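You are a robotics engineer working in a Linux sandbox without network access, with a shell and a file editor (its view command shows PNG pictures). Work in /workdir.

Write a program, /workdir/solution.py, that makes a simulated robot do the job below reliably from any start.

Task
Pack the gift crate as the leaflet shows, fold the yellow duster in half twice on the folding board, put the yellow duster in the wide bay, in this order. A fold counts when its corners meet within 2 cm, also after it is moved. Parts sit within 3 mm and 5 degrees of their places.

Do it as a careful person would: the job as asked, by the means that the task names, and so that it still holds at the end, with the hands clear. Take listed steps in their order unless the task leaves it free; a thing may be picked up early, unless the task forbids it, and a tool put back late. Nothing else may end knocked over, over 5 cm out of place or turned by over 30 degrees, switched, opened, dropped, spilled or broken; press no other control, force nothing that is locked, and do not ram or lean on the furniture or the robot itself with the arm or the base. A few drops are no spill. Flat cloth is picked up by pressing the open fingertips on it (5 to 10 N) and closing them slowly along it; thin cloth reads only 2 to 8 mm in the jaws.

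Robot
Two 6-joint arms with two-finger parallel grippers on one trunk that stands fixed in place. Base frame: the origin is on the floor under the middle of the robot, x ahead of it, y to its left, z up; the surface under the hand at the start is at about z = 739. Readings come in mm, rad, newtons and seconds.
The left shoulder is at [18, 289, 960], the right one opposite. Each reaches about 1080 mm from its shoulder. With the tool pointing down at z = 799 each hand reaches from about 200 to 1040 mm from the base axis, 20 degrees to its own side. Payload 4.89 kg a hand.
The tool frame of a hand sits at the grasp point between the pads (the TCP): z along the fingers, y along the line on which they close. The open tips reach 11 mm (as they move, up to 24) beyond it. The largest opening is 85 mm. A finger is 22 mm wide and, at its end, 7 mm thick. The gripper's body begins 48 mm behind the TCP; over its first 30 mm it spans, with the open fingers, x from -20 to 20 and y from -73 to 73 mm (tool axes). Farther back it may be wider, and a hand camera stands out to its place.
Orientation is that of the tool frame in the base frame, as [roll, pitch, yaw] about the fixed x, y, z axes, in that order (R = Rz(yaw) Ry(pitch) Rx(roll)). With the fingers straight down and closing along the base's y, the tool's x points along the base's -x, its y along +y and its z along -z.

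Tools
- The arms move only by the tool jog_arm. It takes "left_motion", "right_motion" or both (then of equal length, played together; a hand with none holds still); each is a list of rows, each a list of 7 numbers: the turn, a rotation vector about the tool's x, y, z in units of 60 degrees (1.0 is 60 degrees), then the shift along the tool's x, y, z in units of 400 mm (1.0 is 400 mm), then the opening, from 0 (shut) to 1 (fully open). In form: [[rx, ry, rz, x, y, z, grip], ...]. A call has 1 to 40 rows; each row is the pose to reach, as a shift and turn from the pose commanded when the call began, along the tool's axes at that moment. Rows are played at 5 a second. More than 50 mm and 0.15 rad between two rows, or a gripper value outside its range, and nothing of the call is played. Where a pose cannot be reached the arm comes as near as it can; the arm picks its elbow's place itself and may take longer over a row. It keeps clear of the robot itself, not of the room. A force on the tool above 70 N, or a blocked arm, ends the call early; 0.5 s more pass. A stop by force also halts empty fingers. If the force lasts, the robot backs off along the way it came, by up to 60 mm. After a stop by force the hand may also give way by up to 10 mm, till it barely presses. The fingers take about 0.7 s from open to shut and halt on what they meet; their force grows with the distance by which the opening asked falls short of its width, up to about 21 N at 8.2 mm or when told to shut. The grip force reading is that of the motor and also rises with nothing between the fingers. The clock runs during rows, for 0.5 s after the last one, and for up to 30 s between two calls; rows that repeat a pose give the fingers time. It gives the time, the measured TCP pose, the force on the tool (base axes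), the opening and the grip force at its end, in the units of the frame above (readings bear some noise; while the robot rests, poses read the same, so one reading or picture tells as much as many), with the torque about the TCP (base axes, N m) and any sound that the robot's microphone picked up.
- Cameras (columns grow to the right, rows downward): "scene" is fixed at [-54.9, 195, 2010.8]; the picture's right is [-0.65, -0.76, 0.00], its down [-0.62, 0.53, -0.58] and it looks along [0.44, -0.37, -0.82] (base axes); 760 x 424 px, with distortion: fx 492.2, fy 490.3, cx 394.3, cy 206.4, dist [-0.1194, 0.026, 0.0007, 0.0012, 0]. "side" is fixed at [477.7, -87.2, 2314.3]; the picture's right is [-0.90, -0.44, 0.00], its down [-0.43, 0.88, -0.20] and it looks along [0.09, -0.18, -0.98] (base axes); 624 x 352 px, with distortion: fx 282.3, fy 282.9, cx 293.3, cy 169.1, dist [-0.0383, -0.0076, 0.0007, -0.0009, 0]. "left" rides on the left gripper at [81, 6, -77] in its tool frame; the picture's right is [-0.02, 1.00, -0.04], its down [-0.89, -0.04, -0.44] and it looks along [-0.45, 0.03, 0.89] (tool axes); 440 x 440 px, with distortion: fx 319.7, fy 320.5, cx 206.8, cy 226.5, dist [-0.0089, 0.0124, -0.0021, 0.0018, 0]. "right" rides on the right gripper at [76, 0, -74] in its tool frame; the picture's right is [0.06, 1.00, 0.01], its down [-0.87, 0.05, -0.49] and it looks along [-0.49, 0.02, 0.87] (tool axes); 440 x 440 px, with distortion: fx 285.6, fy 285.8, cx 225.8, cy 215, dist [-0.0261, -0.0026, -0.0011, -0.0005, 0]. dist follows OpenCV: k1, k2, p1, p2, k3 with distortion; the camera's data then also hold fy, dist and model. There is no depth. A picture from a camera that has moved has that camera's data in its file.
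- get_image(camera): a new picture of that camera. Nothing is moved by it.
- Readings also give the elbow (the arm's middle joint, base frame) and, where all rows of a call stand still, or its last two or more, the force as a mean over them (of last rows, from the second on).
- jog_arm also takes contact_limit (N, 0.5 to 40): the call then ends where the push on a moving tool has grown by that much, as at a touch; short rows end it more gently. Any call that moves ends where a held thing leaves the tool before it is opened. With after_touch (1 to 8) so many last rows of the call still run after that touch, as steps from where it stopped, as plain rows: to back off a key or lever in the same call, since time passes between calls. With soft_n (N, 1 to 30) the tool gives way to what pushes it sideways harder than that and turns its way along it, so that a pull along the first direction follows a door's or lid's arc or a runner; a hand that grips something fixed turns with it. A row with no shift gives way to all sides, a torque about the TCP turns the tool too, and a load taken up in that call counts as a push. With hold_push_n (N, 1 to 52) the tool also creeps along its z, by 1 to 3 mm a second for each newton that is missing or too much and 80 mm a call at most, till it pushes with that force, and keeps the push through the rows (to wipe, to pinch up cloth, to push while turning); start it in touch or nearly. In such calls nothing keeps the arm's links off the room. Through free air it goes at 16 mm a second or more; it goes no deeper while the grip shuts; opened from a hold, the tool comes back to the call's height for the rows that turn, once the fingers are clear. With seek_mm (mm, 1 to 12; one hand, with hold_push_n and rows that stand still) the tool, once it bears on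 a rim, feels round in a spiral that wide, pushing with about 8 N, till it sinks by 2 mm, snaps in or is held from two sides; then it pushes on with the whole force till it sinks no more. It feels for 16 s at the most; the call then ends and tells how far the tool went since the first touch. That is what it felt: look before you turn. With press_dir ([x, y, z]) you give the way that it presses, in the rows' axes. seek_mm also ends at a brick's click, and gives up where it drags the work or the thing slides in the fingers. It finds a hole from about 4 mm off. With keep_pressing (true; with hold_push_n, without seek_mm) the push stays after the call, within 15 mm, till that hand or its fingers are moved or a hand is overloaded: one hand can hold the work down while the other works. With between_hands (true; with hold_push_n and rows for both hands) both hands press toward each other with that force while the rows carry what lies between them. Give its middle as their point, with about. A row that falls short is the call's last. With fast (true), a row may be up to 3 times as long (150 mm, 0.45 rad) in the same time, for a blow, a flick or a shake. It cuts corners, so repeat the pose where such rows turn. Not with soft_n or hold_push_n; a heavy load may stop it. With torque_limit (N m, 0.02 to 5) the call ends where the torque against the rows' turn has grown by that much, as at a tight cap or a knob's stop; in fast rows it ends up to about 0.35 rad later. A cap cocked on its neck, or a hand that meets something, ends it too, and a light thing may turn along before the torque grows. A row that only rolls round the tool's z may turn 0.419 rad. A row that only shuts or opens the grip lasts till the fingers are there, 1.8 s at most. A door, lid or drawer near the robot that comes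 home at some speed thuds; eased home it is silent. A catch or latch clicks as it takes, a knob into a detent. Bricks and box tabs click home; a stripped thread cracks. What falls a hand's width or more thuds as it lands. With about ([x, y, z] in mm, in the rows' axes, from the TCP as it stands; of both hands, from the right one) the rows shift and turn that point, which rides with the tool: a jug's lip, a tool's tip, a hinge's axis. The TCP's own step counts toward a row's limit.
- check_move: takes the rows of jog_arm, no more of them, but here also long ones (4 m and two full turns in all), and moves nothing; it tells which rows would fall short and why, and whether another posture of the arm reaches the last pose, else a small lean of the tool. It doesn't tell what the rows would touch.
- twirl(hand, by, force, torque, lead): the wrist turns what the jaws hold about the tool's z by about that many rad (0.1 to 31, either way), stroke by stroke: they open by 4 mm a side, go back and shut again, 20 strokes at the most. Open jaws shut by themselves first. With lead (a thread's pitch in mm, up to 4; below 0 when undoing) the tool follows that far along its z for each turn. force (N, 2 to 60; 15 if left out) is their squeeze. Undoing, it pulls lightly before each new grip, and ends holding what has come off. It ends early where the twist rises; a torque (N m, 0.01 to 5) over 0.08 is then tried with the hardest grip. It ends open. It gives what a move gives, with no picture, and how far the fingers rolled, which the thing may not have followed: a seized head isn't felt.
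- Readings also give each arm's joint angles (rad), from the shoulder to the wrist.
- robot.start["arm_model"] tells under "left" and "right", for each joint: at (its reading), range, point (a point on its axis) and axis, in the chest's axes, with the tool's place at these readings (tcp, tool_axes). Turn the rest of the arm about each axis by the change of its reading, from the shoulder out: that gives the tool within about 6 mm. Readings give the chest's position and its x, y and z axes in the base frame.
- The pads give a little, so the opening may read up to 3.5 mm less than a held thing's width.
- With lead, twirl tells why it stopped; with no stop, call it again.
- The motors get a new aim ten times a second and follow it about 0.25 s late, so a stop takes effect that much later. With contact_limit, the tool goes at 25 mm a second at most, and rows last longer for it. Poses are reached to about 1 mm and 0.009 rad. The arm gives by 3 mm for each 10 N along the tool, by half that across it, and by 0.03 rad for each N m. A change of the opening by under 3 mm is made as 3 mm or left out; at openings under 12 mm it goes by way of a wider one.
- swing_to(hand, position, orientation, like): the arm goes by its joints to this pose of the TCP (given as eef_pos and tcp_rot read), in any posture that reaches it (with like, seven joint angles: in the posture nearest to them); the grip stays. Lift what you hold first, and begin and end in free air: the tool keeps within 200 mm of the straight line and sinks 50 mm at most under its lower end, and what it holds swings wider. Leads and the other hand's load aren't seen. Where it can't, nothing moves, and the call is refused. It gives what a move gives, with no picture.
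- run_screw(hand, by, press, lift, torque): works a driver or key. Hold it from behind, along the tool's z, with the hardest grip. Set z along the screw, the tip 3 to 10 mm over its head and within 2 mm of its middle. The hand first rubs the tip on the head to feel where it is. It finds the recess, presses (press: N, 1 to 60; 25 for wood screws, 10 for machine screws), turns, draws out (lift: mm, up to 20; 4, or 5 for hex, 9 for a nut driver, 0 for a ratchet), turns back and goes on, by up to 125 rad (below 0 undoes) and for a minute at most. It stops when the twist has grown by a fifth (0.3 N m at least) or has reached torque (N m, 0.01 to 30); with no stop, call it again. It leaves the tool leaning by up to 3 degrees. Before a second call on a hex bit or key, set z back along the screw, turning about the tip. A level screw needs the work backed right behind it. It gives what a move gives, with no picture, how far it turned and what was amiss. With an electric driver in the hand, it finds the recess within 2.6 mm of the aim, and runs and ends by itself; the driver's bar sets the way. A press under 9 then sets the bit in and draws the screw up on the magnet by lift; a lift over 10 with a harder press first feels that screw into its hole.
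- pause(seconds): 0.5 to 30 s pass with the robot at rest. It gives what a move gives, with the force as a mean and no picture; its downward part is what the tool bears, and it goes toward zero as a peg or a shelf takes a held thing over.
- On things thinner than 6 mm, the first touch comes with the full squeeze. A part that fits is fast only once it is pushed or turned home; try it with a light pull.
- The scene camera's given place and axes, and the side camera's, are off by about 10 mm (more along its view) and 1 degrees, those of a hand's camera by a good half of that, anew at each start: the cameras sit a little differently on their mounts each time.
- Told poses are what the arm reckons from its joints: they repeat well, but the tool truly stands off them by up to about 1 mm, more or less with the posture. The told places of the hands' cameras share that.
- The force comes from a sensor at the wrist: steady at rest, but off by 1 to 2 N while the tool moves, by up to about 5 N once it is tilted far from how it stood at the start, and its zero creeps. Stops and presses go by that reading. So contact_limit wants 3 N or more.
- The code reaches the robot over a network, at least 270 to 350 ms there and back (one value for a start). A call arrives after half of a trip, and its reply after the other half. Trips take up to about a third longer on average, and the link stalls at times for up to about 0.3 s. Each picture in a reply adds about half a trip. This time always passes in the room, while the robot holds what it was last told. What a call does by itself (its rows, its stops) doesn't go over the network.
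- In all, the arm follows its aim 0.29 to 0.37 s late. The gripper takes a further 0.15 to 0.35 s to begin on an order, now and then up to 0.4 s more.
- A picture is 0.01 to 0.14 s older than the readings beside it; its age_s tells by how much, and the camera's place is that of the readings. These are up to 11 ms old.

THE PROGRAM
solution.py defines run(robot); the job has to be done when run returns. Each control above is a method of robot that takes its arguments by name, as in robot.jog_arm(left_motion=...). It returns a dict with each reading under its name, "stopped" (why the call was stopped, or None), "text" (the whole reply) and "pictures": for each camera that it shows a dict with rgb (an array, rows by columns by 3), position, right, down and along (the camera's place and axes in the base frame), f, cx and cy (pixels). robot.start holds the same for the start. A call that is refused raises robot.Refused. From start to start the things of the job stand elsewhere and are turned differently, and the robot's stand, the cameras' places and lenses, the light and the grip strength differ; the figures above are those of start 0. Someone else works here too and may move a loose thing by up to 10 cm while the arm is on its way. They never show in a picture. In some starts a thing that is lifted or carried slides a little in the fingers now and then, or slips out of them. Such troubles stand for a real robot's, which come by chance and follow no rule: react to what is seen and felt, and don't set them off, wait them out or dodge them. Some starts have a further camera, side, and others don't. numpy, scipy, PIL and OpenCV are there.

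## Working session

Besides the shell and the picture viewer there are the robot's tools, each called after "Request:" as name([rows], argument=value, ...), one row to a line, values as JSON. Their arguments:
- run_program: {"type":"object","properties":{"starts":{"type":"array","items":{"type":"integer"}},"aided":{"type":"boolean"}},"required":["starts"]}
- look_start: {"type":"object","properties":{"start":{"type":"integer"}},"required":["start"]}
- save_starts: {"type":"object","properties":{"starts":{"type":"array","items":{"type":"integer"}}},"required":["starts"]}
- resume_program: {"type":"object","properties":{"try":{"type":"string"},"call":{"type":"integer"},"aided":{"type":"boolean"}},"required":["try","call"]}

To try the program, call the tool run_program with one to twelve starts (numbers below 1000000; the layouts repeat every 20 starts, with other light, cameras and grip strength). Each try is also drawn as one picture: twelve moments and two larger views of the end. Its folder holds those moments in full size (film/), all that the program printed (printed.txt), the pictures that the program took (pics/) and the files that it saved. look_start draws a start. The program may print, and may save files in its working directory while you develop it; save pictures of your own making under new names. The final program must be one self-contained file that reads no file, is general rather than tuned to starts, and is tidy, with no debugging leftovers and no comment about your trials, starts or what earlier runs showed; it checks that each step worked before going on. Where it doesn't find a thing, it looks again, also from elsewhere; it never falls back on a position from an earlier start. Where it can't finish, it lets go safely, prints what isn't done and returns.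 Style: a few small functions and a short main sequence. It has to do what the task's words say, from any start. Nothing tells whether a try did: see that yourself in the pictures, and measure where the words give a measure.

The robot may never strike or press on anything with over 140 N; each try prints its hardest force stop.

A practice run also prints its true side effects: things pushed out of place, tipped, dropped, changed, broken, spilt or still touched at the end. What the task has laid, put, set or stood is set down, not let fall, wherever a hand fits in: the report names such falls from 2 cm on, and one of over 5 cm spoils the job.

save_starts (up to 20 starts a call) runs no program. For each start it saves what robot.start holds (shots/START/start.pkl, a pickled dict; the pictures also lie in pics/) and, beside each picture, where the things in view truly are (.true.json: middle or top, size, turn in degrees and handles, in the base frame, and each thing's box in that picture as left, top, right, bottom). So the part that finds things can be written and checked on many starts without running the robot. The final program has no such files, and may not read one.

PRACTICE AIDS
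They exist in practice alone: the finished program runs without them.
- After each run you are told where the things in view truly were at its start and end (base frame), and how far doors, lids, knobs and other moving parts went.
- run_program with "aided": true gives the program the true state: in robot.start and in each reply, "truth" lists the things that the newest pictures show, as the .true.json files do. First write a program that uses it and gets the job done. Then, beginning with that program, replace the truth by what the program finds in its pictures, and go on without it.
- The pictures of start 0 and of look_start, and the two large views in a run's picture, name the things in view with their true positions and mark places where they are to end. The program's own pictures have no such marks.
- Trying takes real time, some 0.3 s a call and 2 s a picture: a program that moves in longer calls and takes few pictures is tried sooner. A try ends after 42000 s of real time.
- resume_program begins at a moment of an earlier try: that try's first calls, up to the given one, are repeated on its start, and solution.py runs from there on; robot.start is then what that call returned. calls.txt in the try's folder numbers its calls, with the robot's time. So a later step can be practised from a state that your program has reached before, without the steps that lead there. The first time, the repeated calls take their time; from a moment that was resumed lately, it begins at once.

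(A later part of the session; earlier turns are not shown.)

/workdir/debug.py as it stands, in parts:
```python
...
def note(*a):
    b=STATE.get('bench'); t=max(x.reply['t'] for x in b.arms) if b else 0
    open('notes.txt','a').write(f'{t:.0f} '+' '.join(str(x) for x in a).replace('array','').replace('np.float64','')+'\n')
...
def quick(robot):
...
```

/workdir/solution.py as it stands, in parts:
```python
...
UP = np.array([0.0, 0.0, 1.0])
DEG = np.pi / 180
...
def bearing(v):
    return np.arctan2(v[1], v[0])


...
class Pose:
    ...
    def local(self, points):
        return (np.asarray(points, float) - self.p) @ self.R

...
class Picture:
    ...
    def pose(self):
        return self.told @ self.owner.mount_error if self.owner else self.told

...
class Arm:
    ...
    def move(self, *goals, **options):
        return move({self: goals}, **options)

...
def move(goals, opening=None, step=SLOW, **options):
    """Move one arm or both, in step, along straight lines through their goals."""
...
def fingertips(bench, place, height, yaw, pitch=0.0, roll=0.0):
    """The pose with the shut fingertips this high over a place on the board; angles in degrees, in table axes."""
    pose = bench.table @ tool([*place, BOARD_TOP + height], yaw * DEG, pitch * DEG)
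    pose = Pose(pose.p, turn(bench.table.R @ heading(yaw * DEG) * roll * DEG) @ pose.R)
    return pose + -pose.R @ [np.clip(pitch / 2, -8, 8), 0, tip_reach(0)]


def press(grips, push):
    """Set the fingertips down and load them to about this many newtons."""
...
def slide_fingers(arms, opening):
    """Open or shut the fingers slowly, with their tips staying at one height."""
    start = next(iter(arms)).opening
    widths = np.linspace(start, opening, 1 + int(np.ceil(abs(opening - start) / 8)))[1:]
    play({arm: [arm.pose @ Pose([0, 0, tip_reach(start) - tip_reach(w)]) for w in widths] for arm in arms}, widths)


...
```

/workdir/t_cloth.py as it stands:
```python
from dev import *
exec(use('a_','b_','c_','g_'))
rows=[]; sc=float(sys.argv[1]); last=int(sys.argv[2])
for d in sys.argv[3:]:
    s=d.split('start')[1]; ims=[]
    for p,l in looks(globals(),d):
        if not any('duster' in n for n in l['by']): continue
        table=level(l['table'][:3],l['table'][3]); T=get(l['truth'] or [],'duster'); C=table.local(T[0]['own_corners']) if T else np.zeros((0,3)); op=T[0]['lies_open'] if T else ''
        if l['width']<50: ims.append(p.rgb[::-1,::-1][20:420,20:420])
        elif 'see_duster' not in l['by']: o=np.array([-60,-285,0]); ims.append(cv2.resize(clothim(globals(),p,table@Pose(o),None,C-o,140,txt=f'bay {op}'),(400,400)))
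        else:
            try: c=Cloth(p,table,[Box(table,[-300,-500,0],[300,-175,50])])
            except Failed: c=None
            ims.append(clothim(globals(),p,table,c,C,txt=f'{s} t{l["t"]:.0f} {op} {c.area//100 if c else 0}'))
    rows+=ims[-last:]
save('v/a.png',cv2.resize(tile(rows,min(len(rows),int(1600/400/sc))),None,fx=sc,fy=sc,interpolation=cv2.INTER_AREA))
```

Request:
run_program(starts=[0,1,2,6,7,8,9,10,14], aided=true)

```text
start 0: the program ran to its end; ended at 250 s after 115 calls; force stops 0; side effects: none; picture: runs/015_start0/film.png
truly, at the start (base frame, mm): long pale divider middle [762.0, -275.0, 763.0], turned -96.0 degrees; short dark divider middle [695.0, -268.0, 763.0], turned -96.0 degrees; long pale divider middle [797.0, -271.0, 763.0], turned -97.0 degrees; short dark divider middle [727.0, -279.0, 763.0], turned -98.0 degrees; name board middle [661.0, -264.0, 763.0], turned -96.0 degrees; feed bottle middle [501.0, -171.0, 782.0], turned 104.0 degrees; twine spool middle [476.0, -328.0, 770.0], turned -69.0 degrees; oil bottle middle [625.0, -371.0, 782.0], turned 167.0 degrees; seedling pot middle [588.0, -196.0, 770.0], turned 156.0 degrees; wax jar middle [718.0, -384.0, 769.0], turned -3.0 degrees; seedling pot middle [526.0, -274.0, 770.0], turned 149.0 degrees; yellow duster middle [656.0, 206.0, 759.0], its own corners [[726.0, 296.0, 768.0], [745.0, 225.0, 744.0], [578.0, 151.0, 744.0], [647.0, 267.0, 749.0]], 32% lying open; folding board top [682.0, 247.0, 744.0], turned -96.0 degrees; wide bay top [579.0, -21.0, 744.0], turned -107.0 degrees; gift crate middle [634.0, -38.0, 762.0], turned -107.0 degrees
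truly, at the end (base frame, mm): long pale divider middle [762.0, -275.0, 763.0], turned -96.0 degrees; short dark divider middle [695.0, -268.0, 763.0], turned -96.0 degrees; long pale divider middle [797.0, -271.0, 763.0], turned -97.0 degrees; short dark divider middle [727.0, -279.0, 763.0], turned -98.0 degrees; name board middle [661.0, -264.0, 763.0], turned -96.0 degrees; feed bottle middle [501.0, -171.0, 782.0], turned 104.0 degrees; twine spool middle [476.0, -328.0, 770.0], turned -69.0 degrees; oil bottle middle [625.0, -371.0, 782.0], turned 167.0 degrees; seedling pot middle [588.0, -196.0, 770.0], turned 156.0 degrees; wax jar middle [718.0, -384.0, 769.0], turned -3.0 degrees; seedling pot middle [526.0, -274.0, 770.0], turned 149.0 degrees; yellow duster middle [632.0, 308.0, 750.0], its own corners [[718.0, 446.0, 739.0], [738.0, 226.0, 744.0], [515.0, 199.0, 762.0], [605.0, 360.0, 780.0]], 76% lying open; folding board top [682.0, 247.0, 744.0], turned -96.0 degrees; wide bay top [579.0, -21.0, 744.0], turned -107.0 degrees; gift crate middle [634.0, -38.0, 762.0], turned -107.0 degrees

start 1: the program ran to its end; ended at 243 s after 118 calls; force stops 0; side effects: none; picture: runs/015_start1/film.png
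truly, at the start (base frame, mm): long pale divider middle [660.0, -335.0, 758.0], turned 84.0 degrees; short dark divider middle [696.0, -339.0, 758.0], turned -96.0 degrees; long pale divider middle [802.0, -350.0, 758.0], turned -96.0 degrees; short dark divider middle [732.0, -340.0, 758.0], turned -96.0 degrees; name board middle [765.0, -360.0, 758.0], turned 85.0 degrees; feed bottle middle [448.0, -367.0, 778.0], turned 140.0 degrees; twine spool middle [586.0, -232.0, 765.0], turned 16.0 degrees; oil bottle middle [496.0, -266.0, 778.0], turned -174.0 degrees; seedling pot middle [570.0, -386.0, 765.0], turned 165.0 degrees; wax jar middle [691.0, -457.0, 764.0], turned -82.0 degrees; seedling pot middle [563.0, -304.0, 765.0], turned -123.0 degrees; yellow duster middle [664.0, 200.0, 754.0], its own corners [[719.0, 267.0, 738.0], [750.0, 199.0, 753.0], [563.0, 125.0, 738.0], [652.0, 275.0, 750.0]], 32% lying open; folding board top [681.0, 175.0, 737.0], turned -96.0 degrees; wide bay top [586.0, -89.0, 738.0], turned -96.0 degrees; gift crate middle [646.0, -96.0, 757.0], turned -96.0 degrees
truly, at the end (base frame, mm): long pale divider middle [660.0, -335.0, 758.0], turned 84.0 degrees; short dark divider middle [696.0, -339.0, 758.0], turned -96.0 degrees; long pale divider middle [802.0, -350.0, 758.0], turned -96.0 degrees; short dark divider middle [732.0, -340.0, 758.0], turned -96.0 degrees; name board middle [765.0, -360.0, 758.0], turned 85.0 degrees; feed bottle middle [448.0, -367.0, 778.0], turned 140.0 degrees; twine spool middle [586.0, -232.0, 765.0], turned 16.0 degrees; oil bottle middle [496.0, -266.0, 778.0], turned -174.0 degrees; seedling pot middle [570.0, -386.0, 765.0], turned 165.0 degrees; wax jar middle [691.0, -457.0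, 764.0], turned -82.0 degrees; seedling pot middle [563.0, -304.0, 765.0], turned -123.0 degrees; yellow duster middle [687.0, 188.0, 747.0], its own corners [[745.0, 60.0, 738.0], [620.0, 177.0, 781.0], [572.0, 262.0, 740.0], [793.0, 285.0, 738.0]], 61% lying open; folding board top [681.0, 175.0, 737.0], turned -96.0 degrees; wide bay top [586.0, -89.0, 738.0], turned -96.0 degrees; gift crate middle [646.0, -96.0, 757.0], turned -96.0 degrees

start 2: the program crashed; ended at 164 s after 72 calls; force stops 2, the hardest at 124 N; side effects: none; picture: runs/015_start2/film.png
truly, at the start (base frame, mm): long pale divider middle [713.0, 52.0, 764.0], turned -77.0 degrees; short dark divider middle [648.0, 41.0, 764.0], turned -76.0 degrees; long pale divider middle [746.0, 60.0, 764.0], turned -77.0 degrees; short dark divider middle [683.0, 36.0, 764.0], turned -77.0 degrees; name board middle [614.0, 38.0, 764.0], turned -74.0 degrees; feed bottle middle [501.0, 56.0, 783.0], turned -84.0 degrees; twine spool middle [497.0, -128.0, 771.0], turned -44.0 degrees; oil bottle middle [430.0, 38.0, 783.0], turned 61.0 degrees; seedling pot middle [576.0, -70.0, 771.0], turned -84.0 degrees; wax jar middle [527.0, -1.0, 770.0], turned 102.0 degrees; seedling pot middle [448.0, -63.0, 771.0], turned -60.0 degrees; yellow duster middle [439.0, 507.0, 761.0], its own corners [[501.0, 590.0, 759.0], [524.0, 527.0, 752.0], [342.0, 417.0, 746.0], [409.0, 580.0, 754.0]], 34% lying open; folding board top [462.0, 516.0, 745.0], turned -77.0 degrees; wide bay top [468.0, 241.0, 746.0], turned -83.0 degrees; gift crate middle [524.0, 248.0, 763.0], turned -83.0 degrees; wooden pot middle [888.0, -220.0, 1208.0], turned -74.0 degrees
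truly, at the end (base frame, mm): long pale divider middle [713.0, 52.0, 764.0], turned -77.0 degrees; short dark divider middle [648.0, 41.0, 764.0], turned -76.0 degrees; long pale divider middle [746.0, 60.0, 764.0], turned -77.0 degrees; short dark divider middle [683.0, 36.0, 764.0], turned -77.0 degrees; name board middle [614.0, 38.0, 764.0], turned -74.0 degrees; feed bottle middle [501.0, 56.0, 783.0], turned -84.0 degrees; twine spool middle [497.0, -128.0, 771.0], turned -44.0 degrees; oil bottle middle [430.0, 38.0, 783.0], turned 61.0 degrees; seedling pot middle [576.0, -70.0, 771.0], turned -84.0 degrees; wax jar middle [527.0, -1.0, 770.0], turned 102.0 degrees; seedling pot middle [448.0, -63.0, 771.0], turned -60.0 degrees; yellow duster middle [416.0, 534.0, 761.0], its own corners [[502.0, 499.0, 758.0], [495.0, 477.0, 755.0], [312.0, 540.0, 770.0], [355.0, 530.0, 746.0]], 26% lying open; folding board top [462.0, 516.0, 745.0], turned -77.0 degrees; wide bay top [468.0, 241.0, 746.0], turned -83.0 degrees; gift crate middle [524.0, 248.0, 763.0], turned -83.0 degrees
Traceback (most recent call last):
  File "solution.py", line 800, in run
    cloth=see_duster(b)
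  File "solution.py", line 647, in see_duster
    return Cloth(bench.view(bench.left, [0, 0, 0], 400, 0, 0), bench.table, [bench.crate.bulk()])
  File "solution.py", line 598, in __init__
    tone, clear = picture.sample(table(points))
                  ^^^^^^^^^^^^^^
AttributeError: 'NoneType' object has no attribute 'sample'

start 6: the program ran to its end; ended at 235 s after 115 calls; force stops 0; side effects: none; picture: runs/015_start6/film.png
truly, at the start (base frame, mm): long pale divider middle [706.0, -343.0, 772.0], turned -98.0 degrees; short dark divider middle [632.0, -332.0, 772.0], turned -98.0 degrees; long pale divider middle [743.0, -348.0, 772.0], turned -98.0 degrees; short dark divider middle [669.0, -337.0, 772.0], turned -98.0 degrees; name board middle [595.0, -326.0, 772.0], turned -98.0 degrees; feed bottle middle [498.0, -251.0, 794.0], turned -137.0 degrees; twine spool middle [408.0, -335.0, 780.0], turned 154.0 degrees; oil bottle middle [444.0, -272.0, 794.0], turned 169.0 degrees; seedling pot middle [496.0, -358.0, 780.0], turned -133.0 degrees; wax jar middle [400.0, -399.0, 779.0], turned 157.0 degrees; seedling pot middle [648.0, -462.0, 780.0], turned 82.0 degrees; yellow duster middle [616.0, 173.0, 767.0], its own corners [[714.0, 225.0, 756.0], [708.0, 145.0, 758.0], [495.0, 153.0, 751.0], [634.0, 237.0, 770.0]], 31% lying open; folding board top [641.0, 182.0, 751.0], turned -98.0 degrees; wide bay top [528.0, -111.0, 752.0], turned -99.0 degrees; wooden pot middle [763.0, -659.0, 1218.0], turned -96.0 degrees; gift crate middle [590.0, -121.0, 771.0], turned -99.0 degrees
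truly, at the end (base frame, mm): long pale divider middle [706.0, -343.0, 772.0], turned -98.0 degrees; short dark divider middle [632.0, -332.0, 772.0], turned -98.0 degrees; long pale divider middle [743.0, -348.0, 772.0], turned -98.0 degrees; short dark divider middle [669.0, -337.0, 772.0], turned -98.0 degrees; name board middle [595.0, -326.0, 772.0], turned -98.0 degrees; feed bottle middle [498.0, -251.0, 794.0], turned -137.0 degrees; twine spool middle [408.0, -335.0, 780.0], turned 154.0 degrees; oil bottle middle [444.0, -272.0, 794.0], turned 169.0 degrees; seedling pot middle [496.0, -358.0, 780.0], turned -133.0 degrees; wax jar middle [400.0, -399.0, 779.0], turned 157.0 degrees; seedling pot middle [648.0, -462.0, 780.0], turned 82.0 degrees; yellow duster middle [579.0, 233.0, 755.0], its own corners [[661.0, 391.0, 747.0], [677.0, 165.0, 751.0], [475.0, 99.0, 754.0], [491.0, 242.0, 755.0]], 75% lying open; folding board top [641.0, 182.0, 751.0], turned -98.0 degrees; wide bay top [528.0, -111.0, 752.0], turned -99.0 degrees; gift crate middle [590.0, -121.0, 771.0], turned -99.0 degrees

start 7: the program ran to its end; ended at 252 s after 118 calls; force stops 0; side effects: none; picture: runs/015_start7/film.png
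truly, at the start (base frame, mm): long pale divider middle [770.0, -377.0, 766.0], turned 78.0 degrees; short dark divider middle [665.0, -366.0, 766.0], turned -102.0 degrees; long pale divider middle [699.0, -373.0, 766.0], turned 78.0 degrees; short dark divider middle [733.0, -380.0, 766.0], turned -102.0 degrees; name board middle [630.0, -359.0, 766.0], turned -102.0 degrees; feed bottle middle [655.0, -491.0, 786.0], turned 158.0 degrees; twine spool middle [542.0, -248.0, 774.0], turned -96.0 degrees; oil bottle middle [476.0, -232.0, 786.0], turned -6.0 degrees; seedling pot middle [534.0, -441.0, 774.0], turned -53.0 degrees; wax jar middle [463.0, -428.0, 773.0], turned -40.0 degrees; seedling pot middle [523.0, -338.0, 774.0], turned 73.0 degrees; yellow duster middle [725.0, 117.0, 763.0], its own corners [[823.0, 183.0, 763.0], [829.0, 118.0, 747.0], [613.0, 49.0, 747.0], [670.0, 205.0, 747.0]], 37% lying open; folding board top [702.0, 147.0, 746.0], turned -102.0 degrees; wide bay top [575.0, -99.0, 747.0], turned -103.0 degrees; gift crate middle [633.0, -112.0, 765.0], turned -103.0 degrees; wooden pot middle [774.0, -700.0, 1211.0], turned -100.0 degrees
truly, at the end (base frame, mm): long pale divider middle [770.0, -377.0, 766.0], turned 78.0 degrees; short dark divider middle [665.0, -366.0, 766.0], turned -102.0 degrees; long pale divider middle [699.0, -373.0, 766.0], turned 78.0 degrees; short dark divider middle [733.0, -380.0, 766.0], turned -102.0 degrees; name board middle [630.0, -359.0, 766.0], turned -102.0 degrees; feed bottle middle [655.0, -491.0, 786.0], turned 158.0 degrees; twine spool middle [542.0, -248.0, 774.0], turned -96.0 degrees; oil bottle middle [476.0, -232.0, 786.0], turned -6.0 degrees; seedling pot middle [534.0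, -441.0, 774.0], turned -53.0 degrees; wax jar middle [463.0, -428.0, 773.0], turned -40.0 degrees; seedling pot middle [523.0, -338.0, 774.0], turned 73.0 degrees; yellow duster middle [724.0, 98.0, 752.0], its own corners [[887.0, 135.0, 742.0], [768.0, -32.0, 743.0], [552.0, 58.0, 747.0], [730.0, 178.0, 747.0]], 79% lying open; folding board top [702.0, 147.0, 746.0], turned -102.0 degrees; wide bay top [575.0, -99.0, 747.0], turned -103.0 degrees; gift crate middle [633.0, -112.0, 765.0], turned -103.0 degrees

start 8: the program ran to its end; ended at 279 s after 117 calls; force stops 0; side effects: none; picture: runs/015_start8/film.png
truly, at the start (base frame, mm): long pale divider middle [783.0, 16.0, 769.0], turned -76.0 degrees; short dark divider middle [711.0, -3.0, 769.0], turned -76.0 degrees; long pale divider middle [820.0, 25.0, 769.0], turned -76.0 degrees; short dark divider middle [747.0, 6.0, 769.0], turned -76.0 degrees; name board middle [674.0, -12.0, 769.0], turned -76.0 degrees; feed bottle middle [479.0, 30.0, 790.0], turned -63.0 degrees; twine spool middle [576.0, -156.0, 777.0], turned -134.0 degrees; oil bottle middle [480.0, -63.0, 790.0], turned 17.0 degrees; seedling pot middle [633.0, -113.0, 777.0], turned -63.0 degrees; wax jar middle [512.0, -151.0, 776.0], turned -174.0 degrees; seedling pot middle [601.0, -30.0, 777.0], turned -157.0 degrees; yellow duster middle [514.0, 462.0, 762.0], its own corners [[547.0, 541.0, 748.0], [606.0, 484.0, 751.0], [427.0, 394.0, 748.0], [480.0, 523.0, 751.0]], 34% lying open; folding board top [520.0, 475.0, 747.0], turned -76.0 degrees; wide bay top [526.0, 195.0, 748.0], turned -82.0 degrees; gift crate middle [589.0, 204.0, 768.0], turned -82.0 degrees
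truly, at the end (base frame, mm): long pale divider middle [783.0, 16.0, 769.0], turned -76.0 degrees; short dark divider middle [711.0, -3.0, 769.0], turned -76.0 degrees; long pale divider middle [820.0, 25.0, 769.0], turned -76.0 degrees; short dark divider middle [747.0, 6.0, 769.0], turned -76.0 degrees; name board middle [674.0, -12.0, 769.0], turned -76.0 degrees; feed bottle middle [479.0, 30.0, 790.0], turned -63.0 degrees; twine spool middle [576.0, -156.0, 777.0], turned -134.0 degrees; oil bottle middle [480.0, -63.0, 790.0], turned 17.0 degrees; seedling pot middle [633.0, -113.0, 777.0], turned -63.0 degrees; wax jar middle [512.0, -151.0, 776.0], turned -174.0 degrees; seedling pot middle [601.0, -30.0, 777.0], turned -157.0 degrees; yellow duster middle [557.0, 407.0, 757.0], its own corners [[632.0, 459.0, 752.0], [584.0, 320.0, 747.0], [417.0, 372.0, 748.0], [560.0, 542.0, 748.0]], 53% lying open; folding board top [520.0, 475.0, 747.0], turned -76.0 degrees; wide bay top [526.0, 195.0, 748.0], turned -82.0 degrees; gift crate middle [589.0, 204.0, 768.0], turned -82.0 degrees

start 9: the program ran to its end; ended at 261 s after 125 calls; force stops 0; side effects: none; picture: runs/015_start9/film.png
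truly, at the start (base frame, mm): long pale divider middle [815.0, 8.0, 759.0], turned -76.0 degrees; short dark divider middle [750.0, -8.0, 759.0], turned -76.0 degrees; long pale divider middle [848.0, 17.0, 759.0], turned -76.0 degrees; short dark divider middle [782.0, 0.0, 759.0], turned -76.0 degrees; name board middle [718.0, -20.0, 759.0], turned -74.0 degrees; feed bottle middle [556.0, 21.0, 779.0], turned -100.0 degrees; twine spool middle [654.0, 51.0, 766.0], turned -46.0 degrees; oil bottle middle [523.0, -22.0, 779.0], turned 119.0 degrees; seedling pot middle [662.0, -104.0, 766.0], turned 113.0 degrees; wax jar middle [618.0, -32.0, 765.0], turned 8.0 degrees; seedling pot middle [596.0, -119.0, 766.0], turned -68.0 degrees; yellow duster middle [552.0, 456.0, 755.0], its own corners [[612.0, 560.0, 754.0], [643.0, 504.0, 740.0], [478.0, 364.0, 740.0], [450.0, 503.0, 740.0]], 38% lying open; folding board top [560.0, 471.0, 740.0], turned -76.0 degrees; wide bay top [567.0, 201.0, 741.0], turned -73.0 degrees; gift crate middle [622.0, 218.0, 758.0], turned -73.0 degrees
truly, at the end (base frame, mm): long pale divider middle [815.0, 8.0, 759.0], turned -76.0 degrees; short dark divider middle [750.0, -8.0, 759.0], turned -76.0 degrees; long pale divider middle [848.0, 17.0, 759.0], turned -76.0 degrees; short dark divider middle [782.0, 0.0, 759.0], turned -76.0 degrees; name board middle [718.0, -20.0, 759.0], turned -74.0 degrees; feed bottle middle [556.0, 21.0, 779.0], turned -100.0 degrees; twine spool middle [654.0, 51.0, 766.0], turned -46.0 degrees; oil bottle middle [523.0, -22.0, 779.0], turned 119.0 degrees; seedling pot middle [662.0, -104.0, 766.0], turned 113.0 degrees; wax jar middle [618.0, -32.0, 765.0], turned 8.0 degrees; seedling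 pot middle [596.0, -119.0, 766.0], turned -68.0 degrees; yellow duster middle [509.0, 440.0, 744.0], its own corners [[526.0, 611.0, 740.0], [649.0, 403.0, 740.0], [459.0, 359.0, 742.0], [449.0, 446.0, 747.0]], 66% lying open; folding board top [560.0, 471.0, 740.0], turned -76.0 degrees; wide bay top [567.0, 201.0, 741.0], turned -73.0 degrees; gift crate middle [623.0, 217.0, 758.0], turned -73.0 degrees

start 10: the program ran to its end; ended at 253 s after 114 calls; force stops 0; side effects: none; picture: runs/015_start10/film.png
truly, at the start (base frame, mm): long pale divider middle [532.0, -216.0, 764.0], turned 81.0 degrees; short dark divider middle [568.0, -222.0, 764.0], turned -99.0 degrees; long pale divider middle [677.0, -239.0, 764.0], turned -99.0 degrees; short dark divider middle [604.0, -227.0, 764.0], turned -99.0 degrees; name board middle [643.0, -220.0, 764.0], turned 79.0 degrees; feed bottle middle [402.0, -130.0, 785.0], turned -2.0 degrees; twine spool middle [503.0, -115.0, 772.0], turned 140.0 degrees; oil bottle middle [508.0, -338.0, 785.0], turned -96.0 degrees; seedling pot middle [574.0, -341.0, 771.0], turned 100.0 degrees; wax jar middle [459.0, -165.0, 771.0], turned 77.0 degrees; seedling pot middle [367.0, -243.0, 771.0], turned 83.0 degrees; yellow duster middle [582.0, 302.0, 760.0], its own corners [[636.0, 367.0, 743.0], [676.0, 305.0, 747.0], [487.0, 250.0, 743.0], [546.0, 374.0, 743.0]], 30% lying open; wide bay top [458.0, 22.0, 743.0], turned -97.0 degrees; wooden pot middle [695.0, -550.0, 1207.0], turned -97.0 degrees; gift crate middle [520.0, 14.0, 763.0], turned -97.0 degrees; leaflet middle [822.0, -36.0, 862.0], turned -98.0 degrees
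truly, at the end (base frame, mm): long pale divider middle [532.0, -216.0, 764.0], turned 81.0 degrees; short dark divider middle [568.0, -222.0, 764.0], turned -99.0 degrees; long pale divider middle [677.0, -239.0, 764.0], turned -99.0 degrees; short dark divider middle [604.0, -227.0, 764.0], turned -99.0 degrees; name board middle [643.0, -220.0, 764.0], turned 79.0 degrees; feed bottle middle [402.0, -130.0, 785.0], turned -2.0 degrees; twine spool middle [503.0, -115.0, 772.0], turned 140.0 degrees; oil bottle middle [508.0, -338.0, 785.0], turned -96.0 degrees; seedling pot middle [574.0, -341.0, 771.0], turned 100.0 degrees; wax jar middle [459.0, -165.0, 771.0], turned 77.0 degrees; seedling pot middle [367.0, -243.0, 771.0], turned 83.0 degrees; yellow duster middle [573.0, 322.0, 748.0], its own corners [[691.0, 437.0, 751.0], [697.0, 217.0, 745.0], [463.0, 194.0, 743.0], [467.0, 428.0, 743.0]], 85% lying open; folding board top [582.0, 292.0, 742.0], turned -99.0 degrees; wide bay top [458.0, 22.0, 743.0], turned -97.0 degrees; wooden pot middle [695.0, -550.0, 1207.0], turned -97.0 degrees; gift crate middle [520.0, 14.0, 763.0], turned -97.0 degrees

start 14: the program ran to its end; ended at 258 s after 122 calls; force stops 0; side effects: none; picture: runs/015_start14/film.png
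truly, at the start (base frame, mm): long pale divider middle [785.0, -79.0, 776.0], turned -86.0 degrees; short dark divider middle [713.0, -75.0, 776.0], turned -84.0 degrees; long pale divider middle [751.0, -88.0, 776.0], turned 97.0 degrees; short dark divider middle [820.0, -64.0, 776.0], turned 96.0 degrees; name board middle [677.0, -78.0, 776.0], turned -84.0 degrees; feed bottle middle [514.0, -119.0, 796.0], turned -104.0 degrees; twine spool middle [600.0, -24.0, 783.0], turned -82.0 degrees; oil bottle middle [497.0, -200.0, 796.0], turned 105.0 degrees; seedling pot middle [617.0, -189.0, 783.0], turned -56.0 degrees; wax jar middle [510.0, -30.0, 782.0], turned -107.0 degrees; seedling pot middle [606.0, -104.0, 783.0], turned -79.0 degrees; yellow duster middle [613.0, 396.0, 772.0], its own corners [[679.0, 491.0, 769.0], [695.0, 417.0, 769.0], [538.0, 304.0, 755.0], [510.0, 427.0, 755.0]], 33% lying open; folding board top [595.0, 426.0, 755.0], turned -84.0 degrees; wide bay top [555.0, 130.0, 756.0], turned -90.0 degrees; gift crate middle [616.0, 130.0, 775.0], turned -90.0 degrees; wooden pot middle [918.0, -361.0, 1217.0], turned -82.0 degrees
truly, at the end (base frame, mm): long pale divider middle [785.0, -79.0, 776.0], turned -86.0 degrees; short dark divider middle [713.0, -75.0, 776.0], turned -84.0 degrees; long pale divider middle [751.0, -88.0, 776.0], turned 97.0 degrees; short dark divider middle [820.0, -64.0, 776.0], turned 96.0 degrees; name board middle [677.0, -78.0, 776.0], turned -84.0 degrees; feed bottle middle [514.0, -119.0, 796.0], turned -104.0 degrees; twine spool middle [600.0, -24.0, 783.0], turned -82.0 degrees; oil bottle middle [497.0, -200.0, 796.0], turned 105.0 degrees; seedling pot middle [617.0, -189.0, 783.0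], turned -56.0 degrees; wax jar middle [510.0, -30.0, 782.0], turned -107.0 degrees; seedling pot middle [606.0, -104.0, 783.0], turned -79.0 degrees; yellow duster middle [533.0, 400.0, 764.0], its own corners [[508.0, 373.0, 760.0], [582.0, 439.0, 755.0], [599.0, 422.0, 766.0], [526.0, 383.0, 757.0]], 28% lying open; folding board top [595.0, 426.0, 755.0], turned -84.0 degrees; wide bay top [555.0, 130.0, 756.0], turned -90.0 degrees; gift crate middle [616.0, 130.0, 775.0], turned -90.0 degrees
```

```bash
cd /workdir
grep -h '!!\|>>' runs/015_start2/notes.txt | cut -c1-250 | head; grep -c '!!' runs/015*/notes.txt | tr '\n' ' '; python3 t_cloth.py .36 11 runs/015_start{0,6,9,1,7,10,8,14}
```

```text
127 !! left stopped in row 4 (left hand): the force on the tool passed its limit at 117 N (the readings are from after the stop); the commanded pose is now the measured one [0.2  0.3  0.06] pinch drag
155 !! left stopped in row 4 (left hand): the force on the tool passed its limit at 124 N (the readings are from after the stop); the commanded pose is now the measured one [0.1  0.2  2.46] pinch drag
161 !! left the arm fell short [12.6  -7.89 18.8 ] move drag
161 >> left hand out of reach, approached as far as the arm can: row 12 (row 12: joint 6 at its end (1 is at the shoulder); short by 23.0 mm and 0.0 rad)
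161 >> left joints allow a turn about the tool's z of: [0.0, -6.109]
runs/015_start0/notes.txt:0 runs/015_start1/notes.txt:0 runs/015_start10/notes.txt:0 runs/015_start14/notes.txt:0 runs/015_start2/notes.txt:3 runs/015_start6/notes.txt:0 runs/015_start7/notes.txt:0 runs/015_start8/notes.txt:0 runs/015_start9/notes.txt:1 
```

View /workdir/v/a.png

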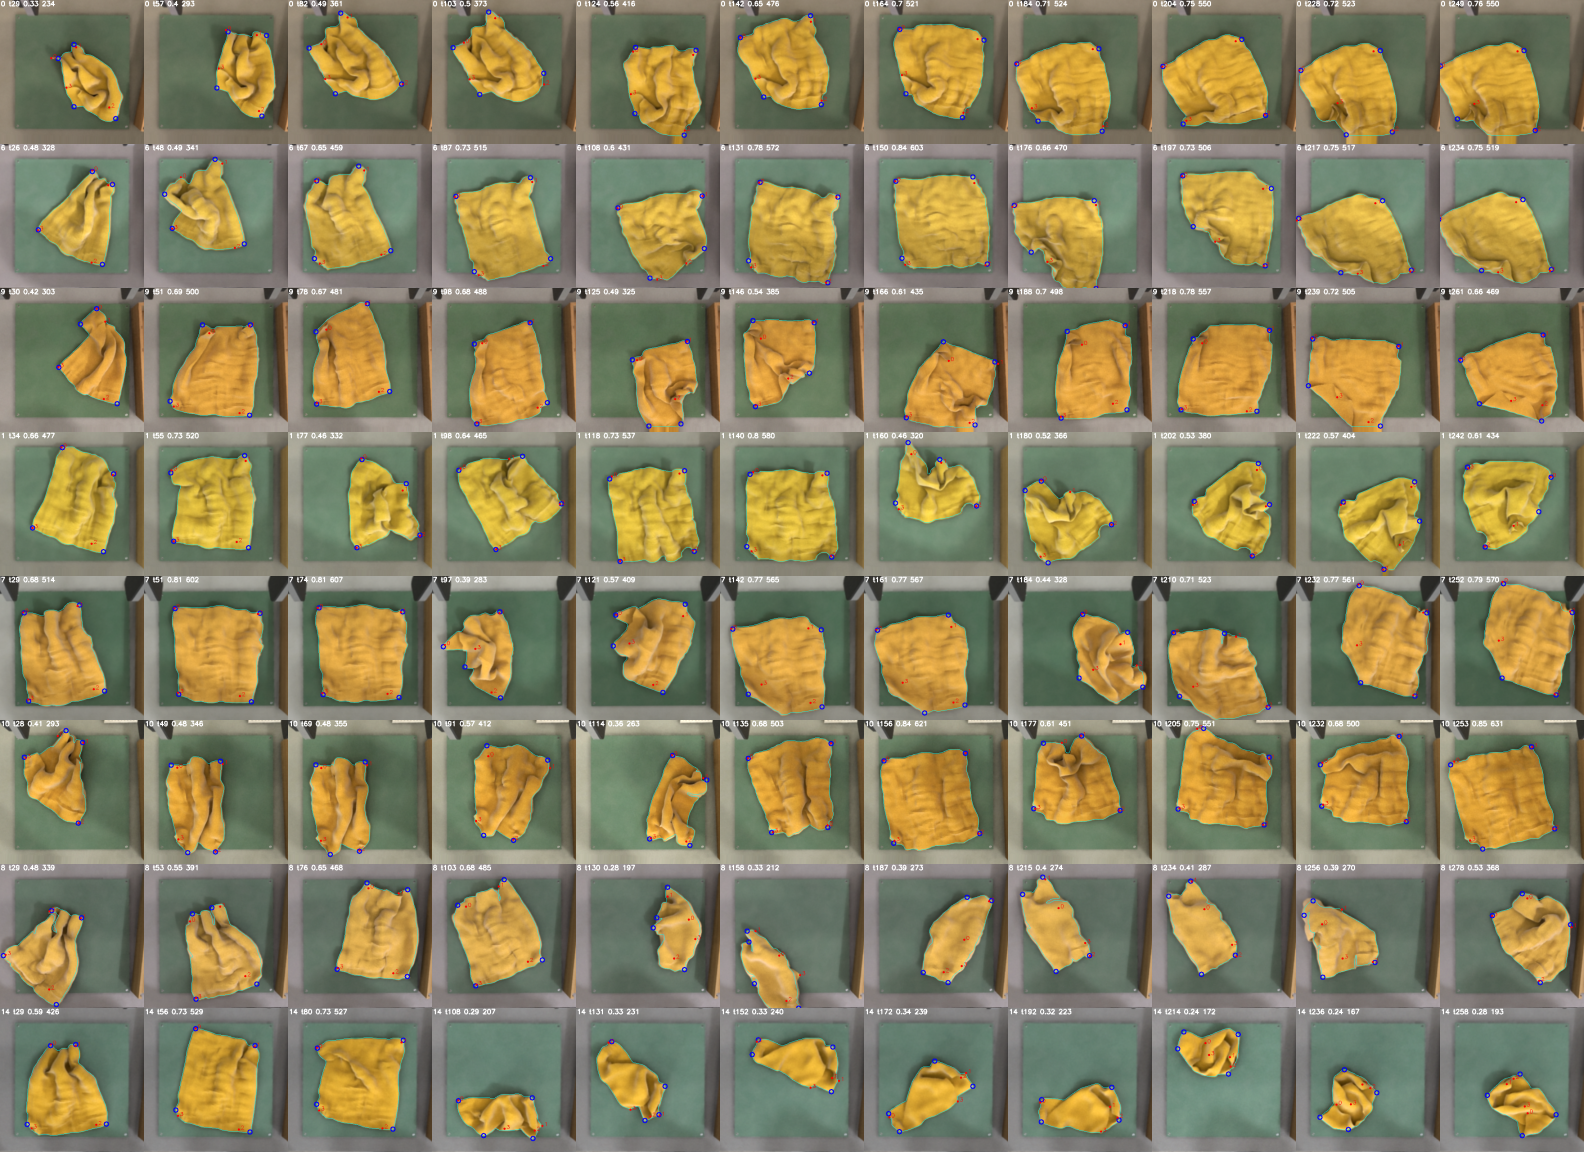

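```bash
cd /workdir && grep -v '>>' runs/015_start2/notes.txt | cut -c1-120 | tail -14; python3 t_cloth.py 1 4 runs/015_start2; sed -n 50,72p runs/015_start2/calls.txt | tr '\n' ';'
```

```text
28 1 34126 0.47 [166. 219. 275.  63.] [200. 175.  71.  14.]
50 drag [ 84. -85.] 2.0
56 2 35727 0.5 [126. 243. 268.  53.] [ 17. 113.  73. 201.]
75 drag [-23. 112.] 1.7
80 3 46065 0.65 [193. 252. 238. 122.] [ 33.  25.  69. 145.]
101 drag [-68. -94.] 0.0
107 4 46099 0.65 [191. 241. 242. 124.] [ 34.  25.  57. 141.]
127 !! left stopped in row 4 (left hand): the force on the tool passed its limit at 117 N (the readings are from after t
133 drag [-47. -11.] 1.7
136 free 2
138 5 17698 0.26 [174. 117. 144.  72.] [158. 218. 136.  38.]
155 !! left stopped in row 4 (left hand): the force on the tool passed its limit at 124 N (the readings are from after t
161 !! left the arm fell short [12.6  -7.89 18.8 ] move drag
161 drag [-72. -95.] 1.7
50 112.2 s jog_arm;51 114.0 s jog_arm;52 115.6 s jog_arm;53 117.2 s jog_arm;54 119.0 s jog_arm;55 120.6 s jog_arm;56 122.3 s jog_arm;57 126.6 s jog_arm;58 128.1 s jog_arm;59 132.8 s jog_arm;60 134.6 s jog_arm;61 136.1 s jog_arm;62 138.1 s jog_arm;63 138.5 s get_image;64 142.5 s jog_arm;65 144.5 s jog_arm;66 146.6 s jog_arm;67 148.2 s jog_arm;68 155.4 s jog_arm;69 157.5 s jog_arm;70 161.0 s jog_arm;71 162.8 s jog_arm;72 164.2 s jog_arm;
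```

View /workdir/v/a.png

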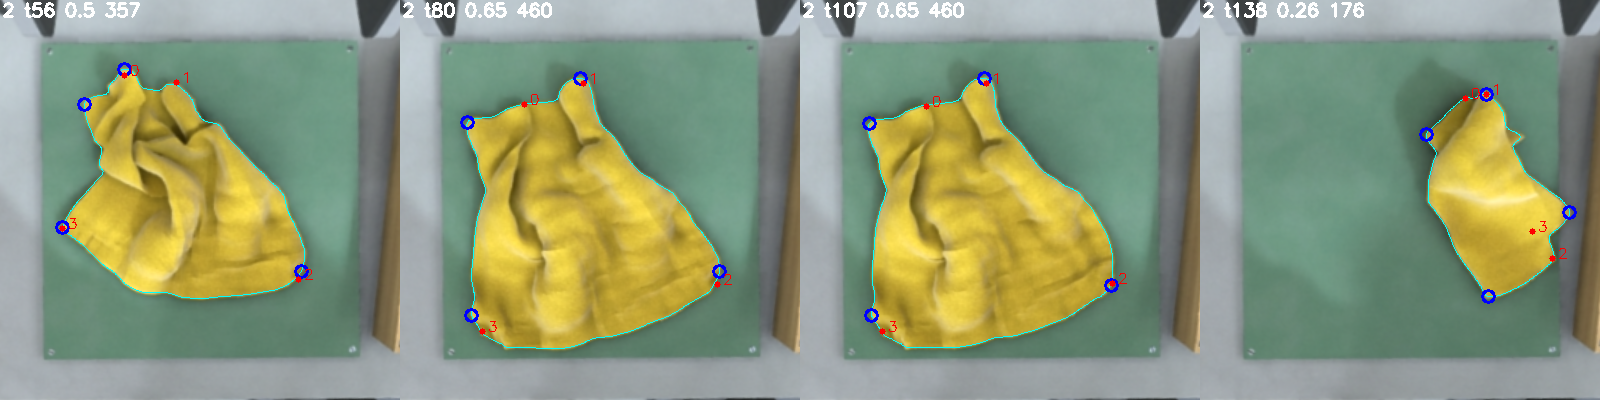

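```bash
cd /workdir && cat > ex8.py <<'E'

def run(robot):
    b=quick(robot); L,R=b.arms
    global play
    pl=play
    def play(paths,opening=None,**o):
        s=pl(paths,opening,**o)
        note('goal',b.table.local(paths[L][-1]([0,0,23.8])),'is',b.table.local(L.pose([0,0,23.8])),'w',L.width,'F',L.force,'T',L.reply['left_torque'],L.reply['left_grip_force'],'tilt',(L.pose.R[:2,2]/DEG))
        return s
    L.opening=38
    g=fingertips(b,b.table.local(L.pose.p)[:2],0,(bearing(-L.pose.R[:,0])-b.table.yaw)/DEG)
    press({L:g},5)
    for w in (30,22,15,8,0): slide_fingers([L],w)
    L.move(g+30*UP); L.move(g+30*UP,opening=38); g=g+[0,20,0]
    L.move(g+8*UP)
    L.move(g+1*UP)
    for _ in range(8): L.move(*[L.pose+-.6*UP]*3)
    for _ in range(5): L.move(*[L.pose+.6*UP]*3)
E
cat src/*.py debug.py ex8.py > solution.py
```

```text
(no output)
```

Request:
resume_program(try="015_start2", call=50, aided=true)

```text
start 2: the program ran to its end; ended at 158 s after 27 calls; force stops 1, the hardest at 95 N; side effects: duster is still touched; picture: runs/016_start2/film.png
truly, at the start (base frame, mm): long pale divider middle [713.0, 52.0, 764.0], turned -77.0 degrees; short dark divider middle [648.0, 41.0, 764.0], turned -76.0 degrees; long pale divider middle [746.0, 60.0, 764.0], turned -77.0 degrees; short dark divider middle [683.0, 36.0, 764.0], turned -77.0 degrees; name board middle [614.0, 38.0, 764.0], turned -74.0 degrees; feed bottle middle [501.0, 56.0, 783.0], turned -84.0 degrees; twine spool middle [497.0, -128.0, 771.0], turned -44.0 degrees; oil bottle middle [430.0, 38.0, 783.0], turned 61.0 degrees; seedling pot middle [576.0, -70.0, 771.0], turned -84.0 degrees; wax jar middle [527.0, -1.0, 770.0], turned 102.0 degrees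; seedling pot middle [448.0, -63.0, 771.0], turned -60.0 degrees; yellow duster middle [439.0, 507.0, 761.0], its own corners [[501.0, 590.0, 759.0], [524.0, 527.0, 752.0], [342.0, 417.0, 746.0], [409.0, 580.0, 754.0]], 34% lying open; folding board top [462.0, 516.0, 745.0], turned -77.0 degrees; wide bay top [468.0, 241.0, 746.0], turned -83.0 degrees; gift crate middle [524.0, 248.0, 763.0], turned -83.0 degrees; wooden pot middle [888.0, -220.0, 1208.0], turned -74.0 degrees
truly, at the end (base frame, mm): long pale divider middle [713.0, 52.0, 764.0], turned -77.0 degrees; short dark divider middle [648.0, 41.0, 764.0], turned -76.0 degrees; long pale divider middle [746.0, 60.0, 764.0], turned -77.0 degrees; short dark divider middle [683.0, 36.0, 764.0], turned -77.0 degrees; name board middle [614.0, 38.0, 764.0], turned -74.0 degrees; feed bottle middle [501.0, 56.0, 783.0], turned -84.0 degrees; twine spool middle [497.0, -128.0, 771.0], turned -44.0 degrees; oil bottle middle [430.0, 38.0, 783.0], turned 61.0 degrees; seedling pot middle [576.0, -70.0, 771.0], turned -84.0 degrees; wax jar middle [527.0, -1.0, 770.0], turned 102.0 degrees; seedling pot middle [448.0, -63.0, 771.0], turned -60.0 degrees; yellow duster middle [444.0, 544.0, 752.0], its own corners [[536.0, 608.0, 753.0], [572.0, 554.0, 746.0], [411.0, 383.0, 751.0], [310.0, 597.0, 746.0]], 65% lying open; folding board top [462.0, 516.0, 745.0], turned -77.0 degrees; gift crate middle [524.0, 248.0, 763.0], turned -83.0 degrees
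```

```bash
cd /workdir && d=$(ls -d runs/* | tail -1); cut -c1-170 $d/notes.txt
```

```text
116 goal [-46.23 -10.88  13.  ] is [-46.06 -10.9   13.6 ] w 38.1 F [0.2 1.1 0.4] T [-0.17, 0.02, 0.01] 0.0 tilt [-0.06 -0.19]
118 goal [-46.23 -10.88   3.11] is [-46.49 -11.05   5.1 ] w 38.1 F [0.5 0.9 2. ] T [-0.11, 0.01, -0.01] 0.0 tilt [0.22 0.18]
120 goal [-46.49 -11.05   3.98] is [-46.17 -11.02   5.  ] w 38.1 F [0.6 2.  3.8] T [-0.11, 0.06, -0.01] 0.0 tilt [0.22 0.18]
121 goal [-46.17 -11.02   5.8 ] is [-46.39 -11.07   5.8 ] w 28.0 F [-4.8 -1.9 22.5] T [-0.33, 0.05, -0.01] 0.1 tilt [0.22 0.18]
125 goal [-46.39 -11.07   6.32] is [-46.07 -10.96   6.1 ] w 22.1 F [-10.3  -7.4  47.3] T [-0.22, 0.07, -0.04] 0.1 tilt [0.19 0.14]
126 !! left stopped in row 1 (left hand): the force on the tool passed its limit at 95 N (the readings are from after the stop); the commanded pose is now the measured on
126 goal [-46.07 -10.96   6.42] is [-44.95 -10.84   6.6 ] w 13.7 F [ 0.3  1.2 -3.3] T [-0.19, 0.07, 0.01] 0.2 tilt [0.11 0.06]
128 goal [-44.95 -10.84   6.6 ] is [-44.98 -10.7    6.5 ] w 7.6 F [-3.9 -2.2 22.4] T [-0.21, 0.13, 0.0] 0.1 tilt [0.19 0.14]
130 goal [-44.98 -10.7    6.5 ] is [-45.25 -10.89   6.6 ] w 2.0 F [0.2 0.8 2.3] T [-0.1, -0.02, 0.02] 30.2 tilt [0.15 0.02]
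131 goal [-46.23 -10.88  35.  ] is [-46.65 -11.27  34.9 ] w 2.0 F [ 0.4  0.8 -0.1] T [-0.12, 0.04, -0.01] 30.2 tilt [0.19 0.06]
133 goal [-46.23 -10.88  35.  ] is [-45.88 -10.5   34.7 ] w 38.1 F [0.1 0.7 0. ] T [-0.1, 0.01, -0.01] 0.0 tilt [0.14 0.1 ]
134 goal [-41.73   8.61  13.  ] is [-41.51   8.7   13.3 ] w 38.1 F [-0.1  0.8 -0.3] T [-0.11, -0.01, 0.0] 0.1 tilt [-0.02 -0.15]
135 goal [-41.73   8.61   6.  ] is [-42.18   8.03   6.  ] w 38.1 F [ 0.5  0.6 -0.1] T [-0.08, 0.06, 0.0] 0.1 tilt [-0.02 -0.15]
137 goal [-42.18   8.03   5.4 ] is [-42.42   7.88   5.2 ] w 38.1 F [0.4 1.  0.5] T [-0.14, 0.05, 0.02] 0.1 tilt [-0.02 -0.15]
138 goal [-42.42   7.88   4.6 ] is [-42.42   7.88   5.2 ] w 38.1 F [0.4 0.7 0.6] T [-0.1, 0.05, 0.02] 0.0 tilt [-0.02 -0.15]
141 goal [-42.42   7.88   4.6 ] is [-42.18   7.98   4.9 ] w 38.4 F [-0.3  1.4  7. ] T [-0.14, 0.0, 0.0] 1.6 tilt [ 0.02 -0.02]
143 goal [-42.18   7.98   4.3 ] is [-41.98   7.94   5.  ] w 37.5 F [1.9 1.  4.5] T [-0.16, 0.12, 0.02] 0.0 tilt [ 0.02 -0.02]
144 goal [-41.98   7.94   4.4 ] is [-42.14   7.84   5.  ] w 38.1 F [0.8 1.1 2.9] T [-0.12, 0.0, 0.01] 1.0 tilt [-0.06 -0.1 ]
146 goal [-42.14   7.84   4.4 ] is [-41.33   8.1    4.9 ] w 38.1 F [-1.2  0.3 11.2] T [-0.28, 0.1, 0.0] 0.5 tilt [-0.23  0.23]
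148 goal [-41.33   8.1    4.3 ] is [-41.2    8.21   4.8 ] w 38.4 F [-3.8 -3.1 24.4] T [-0.2, 0.24, 0.01] 1.9 tilt [-0.22  0.31]
150 goal [-41.2    8.21   4.2 ] is [-42.22   8.46   4.6 ] w 38.9 F [0.3 0.9 5.9] T [-0.03, -0.14, 0.01] 1.7 tilt [-0.35  0.35]
151 goal [-42.22   8.46   5.2 ] is [-41.72   8.77   4.5 ] w 38.4 F [-2.1 -1.3 17.1] T [-0.17, 0.15, 0.01] 1.1 tilt [-0.3   0.39]
153 goal [-41.72   8.77   5.1 ] is [-42.08   8.63   4.5 ] w 38.9 F [0.6 1.5 5. ] T [-0.1, -0.06, 0.01] 1.4 tilt [-0.35  0.35]
155 goal [-42.08   8.63   5.1 ] is [-42.13   8.44   4.6 ] w 38.4 F [0.6 1.6 3.7] T [-0.12, -0.04, 0.01] 1.4 tilt [-0.35  0.35]
156 goal [-42.13   8.44   5.2 ] is [-41.89   8.59   4.7 ] w 38.4 F [0.1 1.  3.8] T [-0.05, -0.1, 0.01] 0.0 tilt [-0.35  0.35]
158 goal [-41.89   8.59   5.3 ] is [-41.84   8.64   4.7 ] w 38.1 F [-2.2 -1.6 16.3] T [-0.17, 0.13, 0.01] 1.1 tilt [-0.27  0.27]
```

```bash
cd /workdir
cat > ex8.py <<'E'

def run(robot):
    b=quick(robot); L,R=b.arms
    for P,yaw,pitch in (([-47,-11],0,-25),([-47,20],0,20),([-47,-40],0,-14),([-115,60],0,-25),([-115,20],-90,-25),([-115,60],0,-38),([60,50],0,0),([10,-20],0,0)):
        g=fingertips(b,P,0,yaw,pitch); F=[]
        L.move(L.pose+30*UP,g+30*UP,opening=38); L.move(g+8*UP); L.move(g+-1.5*UP)
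        for dz in (0,1,1,1,0,0,0):
            s=L.move(L.pose+[.05,0,-dz]); F.append(round(L.force[2]))
            if s or F[-1]>35: break
        F.append('|')
        if not s and F[-2]<=35:
            for w in (30,22,15,8,0):
                slide_fingers([L],w); F.append(round(L.force[2]))
                if F[-1]>35: break
        L.move(g+10*UP); w=L.width; L.move(g+10*UP,opening=38)
        note(P,yaw,pitch,'r',round(np.hypot(*(g.p-L.base)[:2])),F,w)
E
cat src/*.py debug.py ex8.py > solution.py
```

```text
(no output)
```

Request:
resume_program(try="015_start2", call=50, aided=true)

```text
start 2: the program ran to its end; ended at 341 s after 136 calls; force stops 0; side effects: none; picture: runs/017_start2/film.png
truly, at the start (base frame, mm): long pale divider middle [713.0, 52.0, 764.0], turned -77.0 degrees; short dark divider middle [648.0, 41.0, 764.0], turned -76.0 degrees; long pale divider middle [746.0, 60.0, 764.0], turned -77.0 degrees; short dark divider middle [683.0, 36.0, 764.0], turned -77.0 degrees; name board middle [614.0, 38.0, 764.0], turned -74.0 degrees; feed bottle middle [501.0, 56.0, 783.0], turned -84.0 degrees; twine spool middle [497.0, -128.0, 771.0], turned -44.0 degrees; oil bottle middle [430.0, 38.0, 783.0], turned 61.0 degrees; seedling pot middle [576.0, -70.0, 771.0], turned -84.0 degrees; wax jar middle [527.0, -1.0, 770.0], turned 102.0 degrees; seedling pot middle [448.0, -63.0, 771.0], turned -60.0 degrees; yellow duster middle [439.0, 507.0, 761.0], its own corners [[501.0, 590.0, 759.0], [524.0, 527.0, 752.0], [342.0, 417.0, 746.0], [409.0, 580.0, 754.0]], 34% lying open; folding board top [462.0, 516.0, 745.0], turned -77.0 degrees; wide bay top [468.0, 241.0, 746.0], turned -83.0 degrees; gift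 crate middle [524.0, 248.0, 763.0], turned -83.0 degrees; wooden pot middle [888.0, -220.0, 1208.0], turned -74.0 degrees
truly, at the end (base frame, mm): long pale divider middle [713.0, 52.0, 764.0], turned -77.0 degrees; short dark divider middle [648.0, 41.0, 764.0], turned -76.0 degrees; long pale divider middle [746.0, 60.0, 764.0], turned -77.0 degrees; short dark divider middle [683.0, 36.0, 764.0], turned -77.0 degrees; name board middle [614.0, 38.0, 764.0], turned -74.0 degrees; feed bottle middle [501.0, 56.0, 783.0], turned -84.0 degrees; twine spool middle [497.0, -128.0, 771.0], turned -44.0 degrees; oil bottle middle [430.0, 38.0, 783.0], turned 61.0 degrees; seedling pot middle [576.0, -70.0, 771.0], turned -84.0 degrees; wax jar middle [527.0, -1.0, 770.0], turned 102.0 degrees; seedling pot middle [448.0, -63.0, 771.0], turned -60.0 degrees; yellow duster middle [429.0, 531.0, 751.0], its own corners [[536.0, 576.0, 758.0], [564.0, 498.0, 746.0], [364.0, 389.0, 750.0], [313.0, 611.0, 746.0]], 65% lying open; folding board top [462.0, 516.0, 745.0], turned -77.0 degrees; gift crate middle [524.0, 248.0, 763.0], turned -83.0 degrees; leaflet middle [842.0, 306.0, 881.0], turned -84.0 degrees
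```

```bash
cd /workdir && d=$(ls -d runs/* | tail -1); cut -c1-170 $d/notes.txt
```

```text
139 [-47, -11] 0 -25 r 369 [10, 13, 13, 17, 17, 17, 17, '|', 19, 16, 17, 18, 18] 1.7
165 [-47, 20] 0 20 r 366 [5, 6, 9, 12, 12, 12, 12, '|', 15, 13, 13, 13, 4] 2.0
198 [-47, -40] 0 -14 r 367 [6, 9, 12, 15, 15, 15, 15, '|', 14, 2, 1, 1, 40] 1.7
224 [-115, 60] 0 -25 r 308 [8, 12, 15, 18, 18, 18, 18, '|', 17, 19, 18, 17, 18] 2.0
257 [-115, 20] -90 -25 r 299 [2, 0, 33, 13, 11, 16, 15, '|', 15, 20, 47] 13.7
290 [-115, 60] 0 -38 r 313 [12, 15, 18, 20, 20, 20, 20, '|', 21, 22, 21, 21, 21] 2.0
316 [60, 50] 0 0 r 476 [4, 7, 7, 10, 10, 10, 10, '|', 7, 16, 5, 16, 6] 1.7
340 [10, -20] 0 0 r 424 [10, 20, 17, 8, 24, 28, 30, '|', 13, 12, 3, 23, 2] 1.7
```

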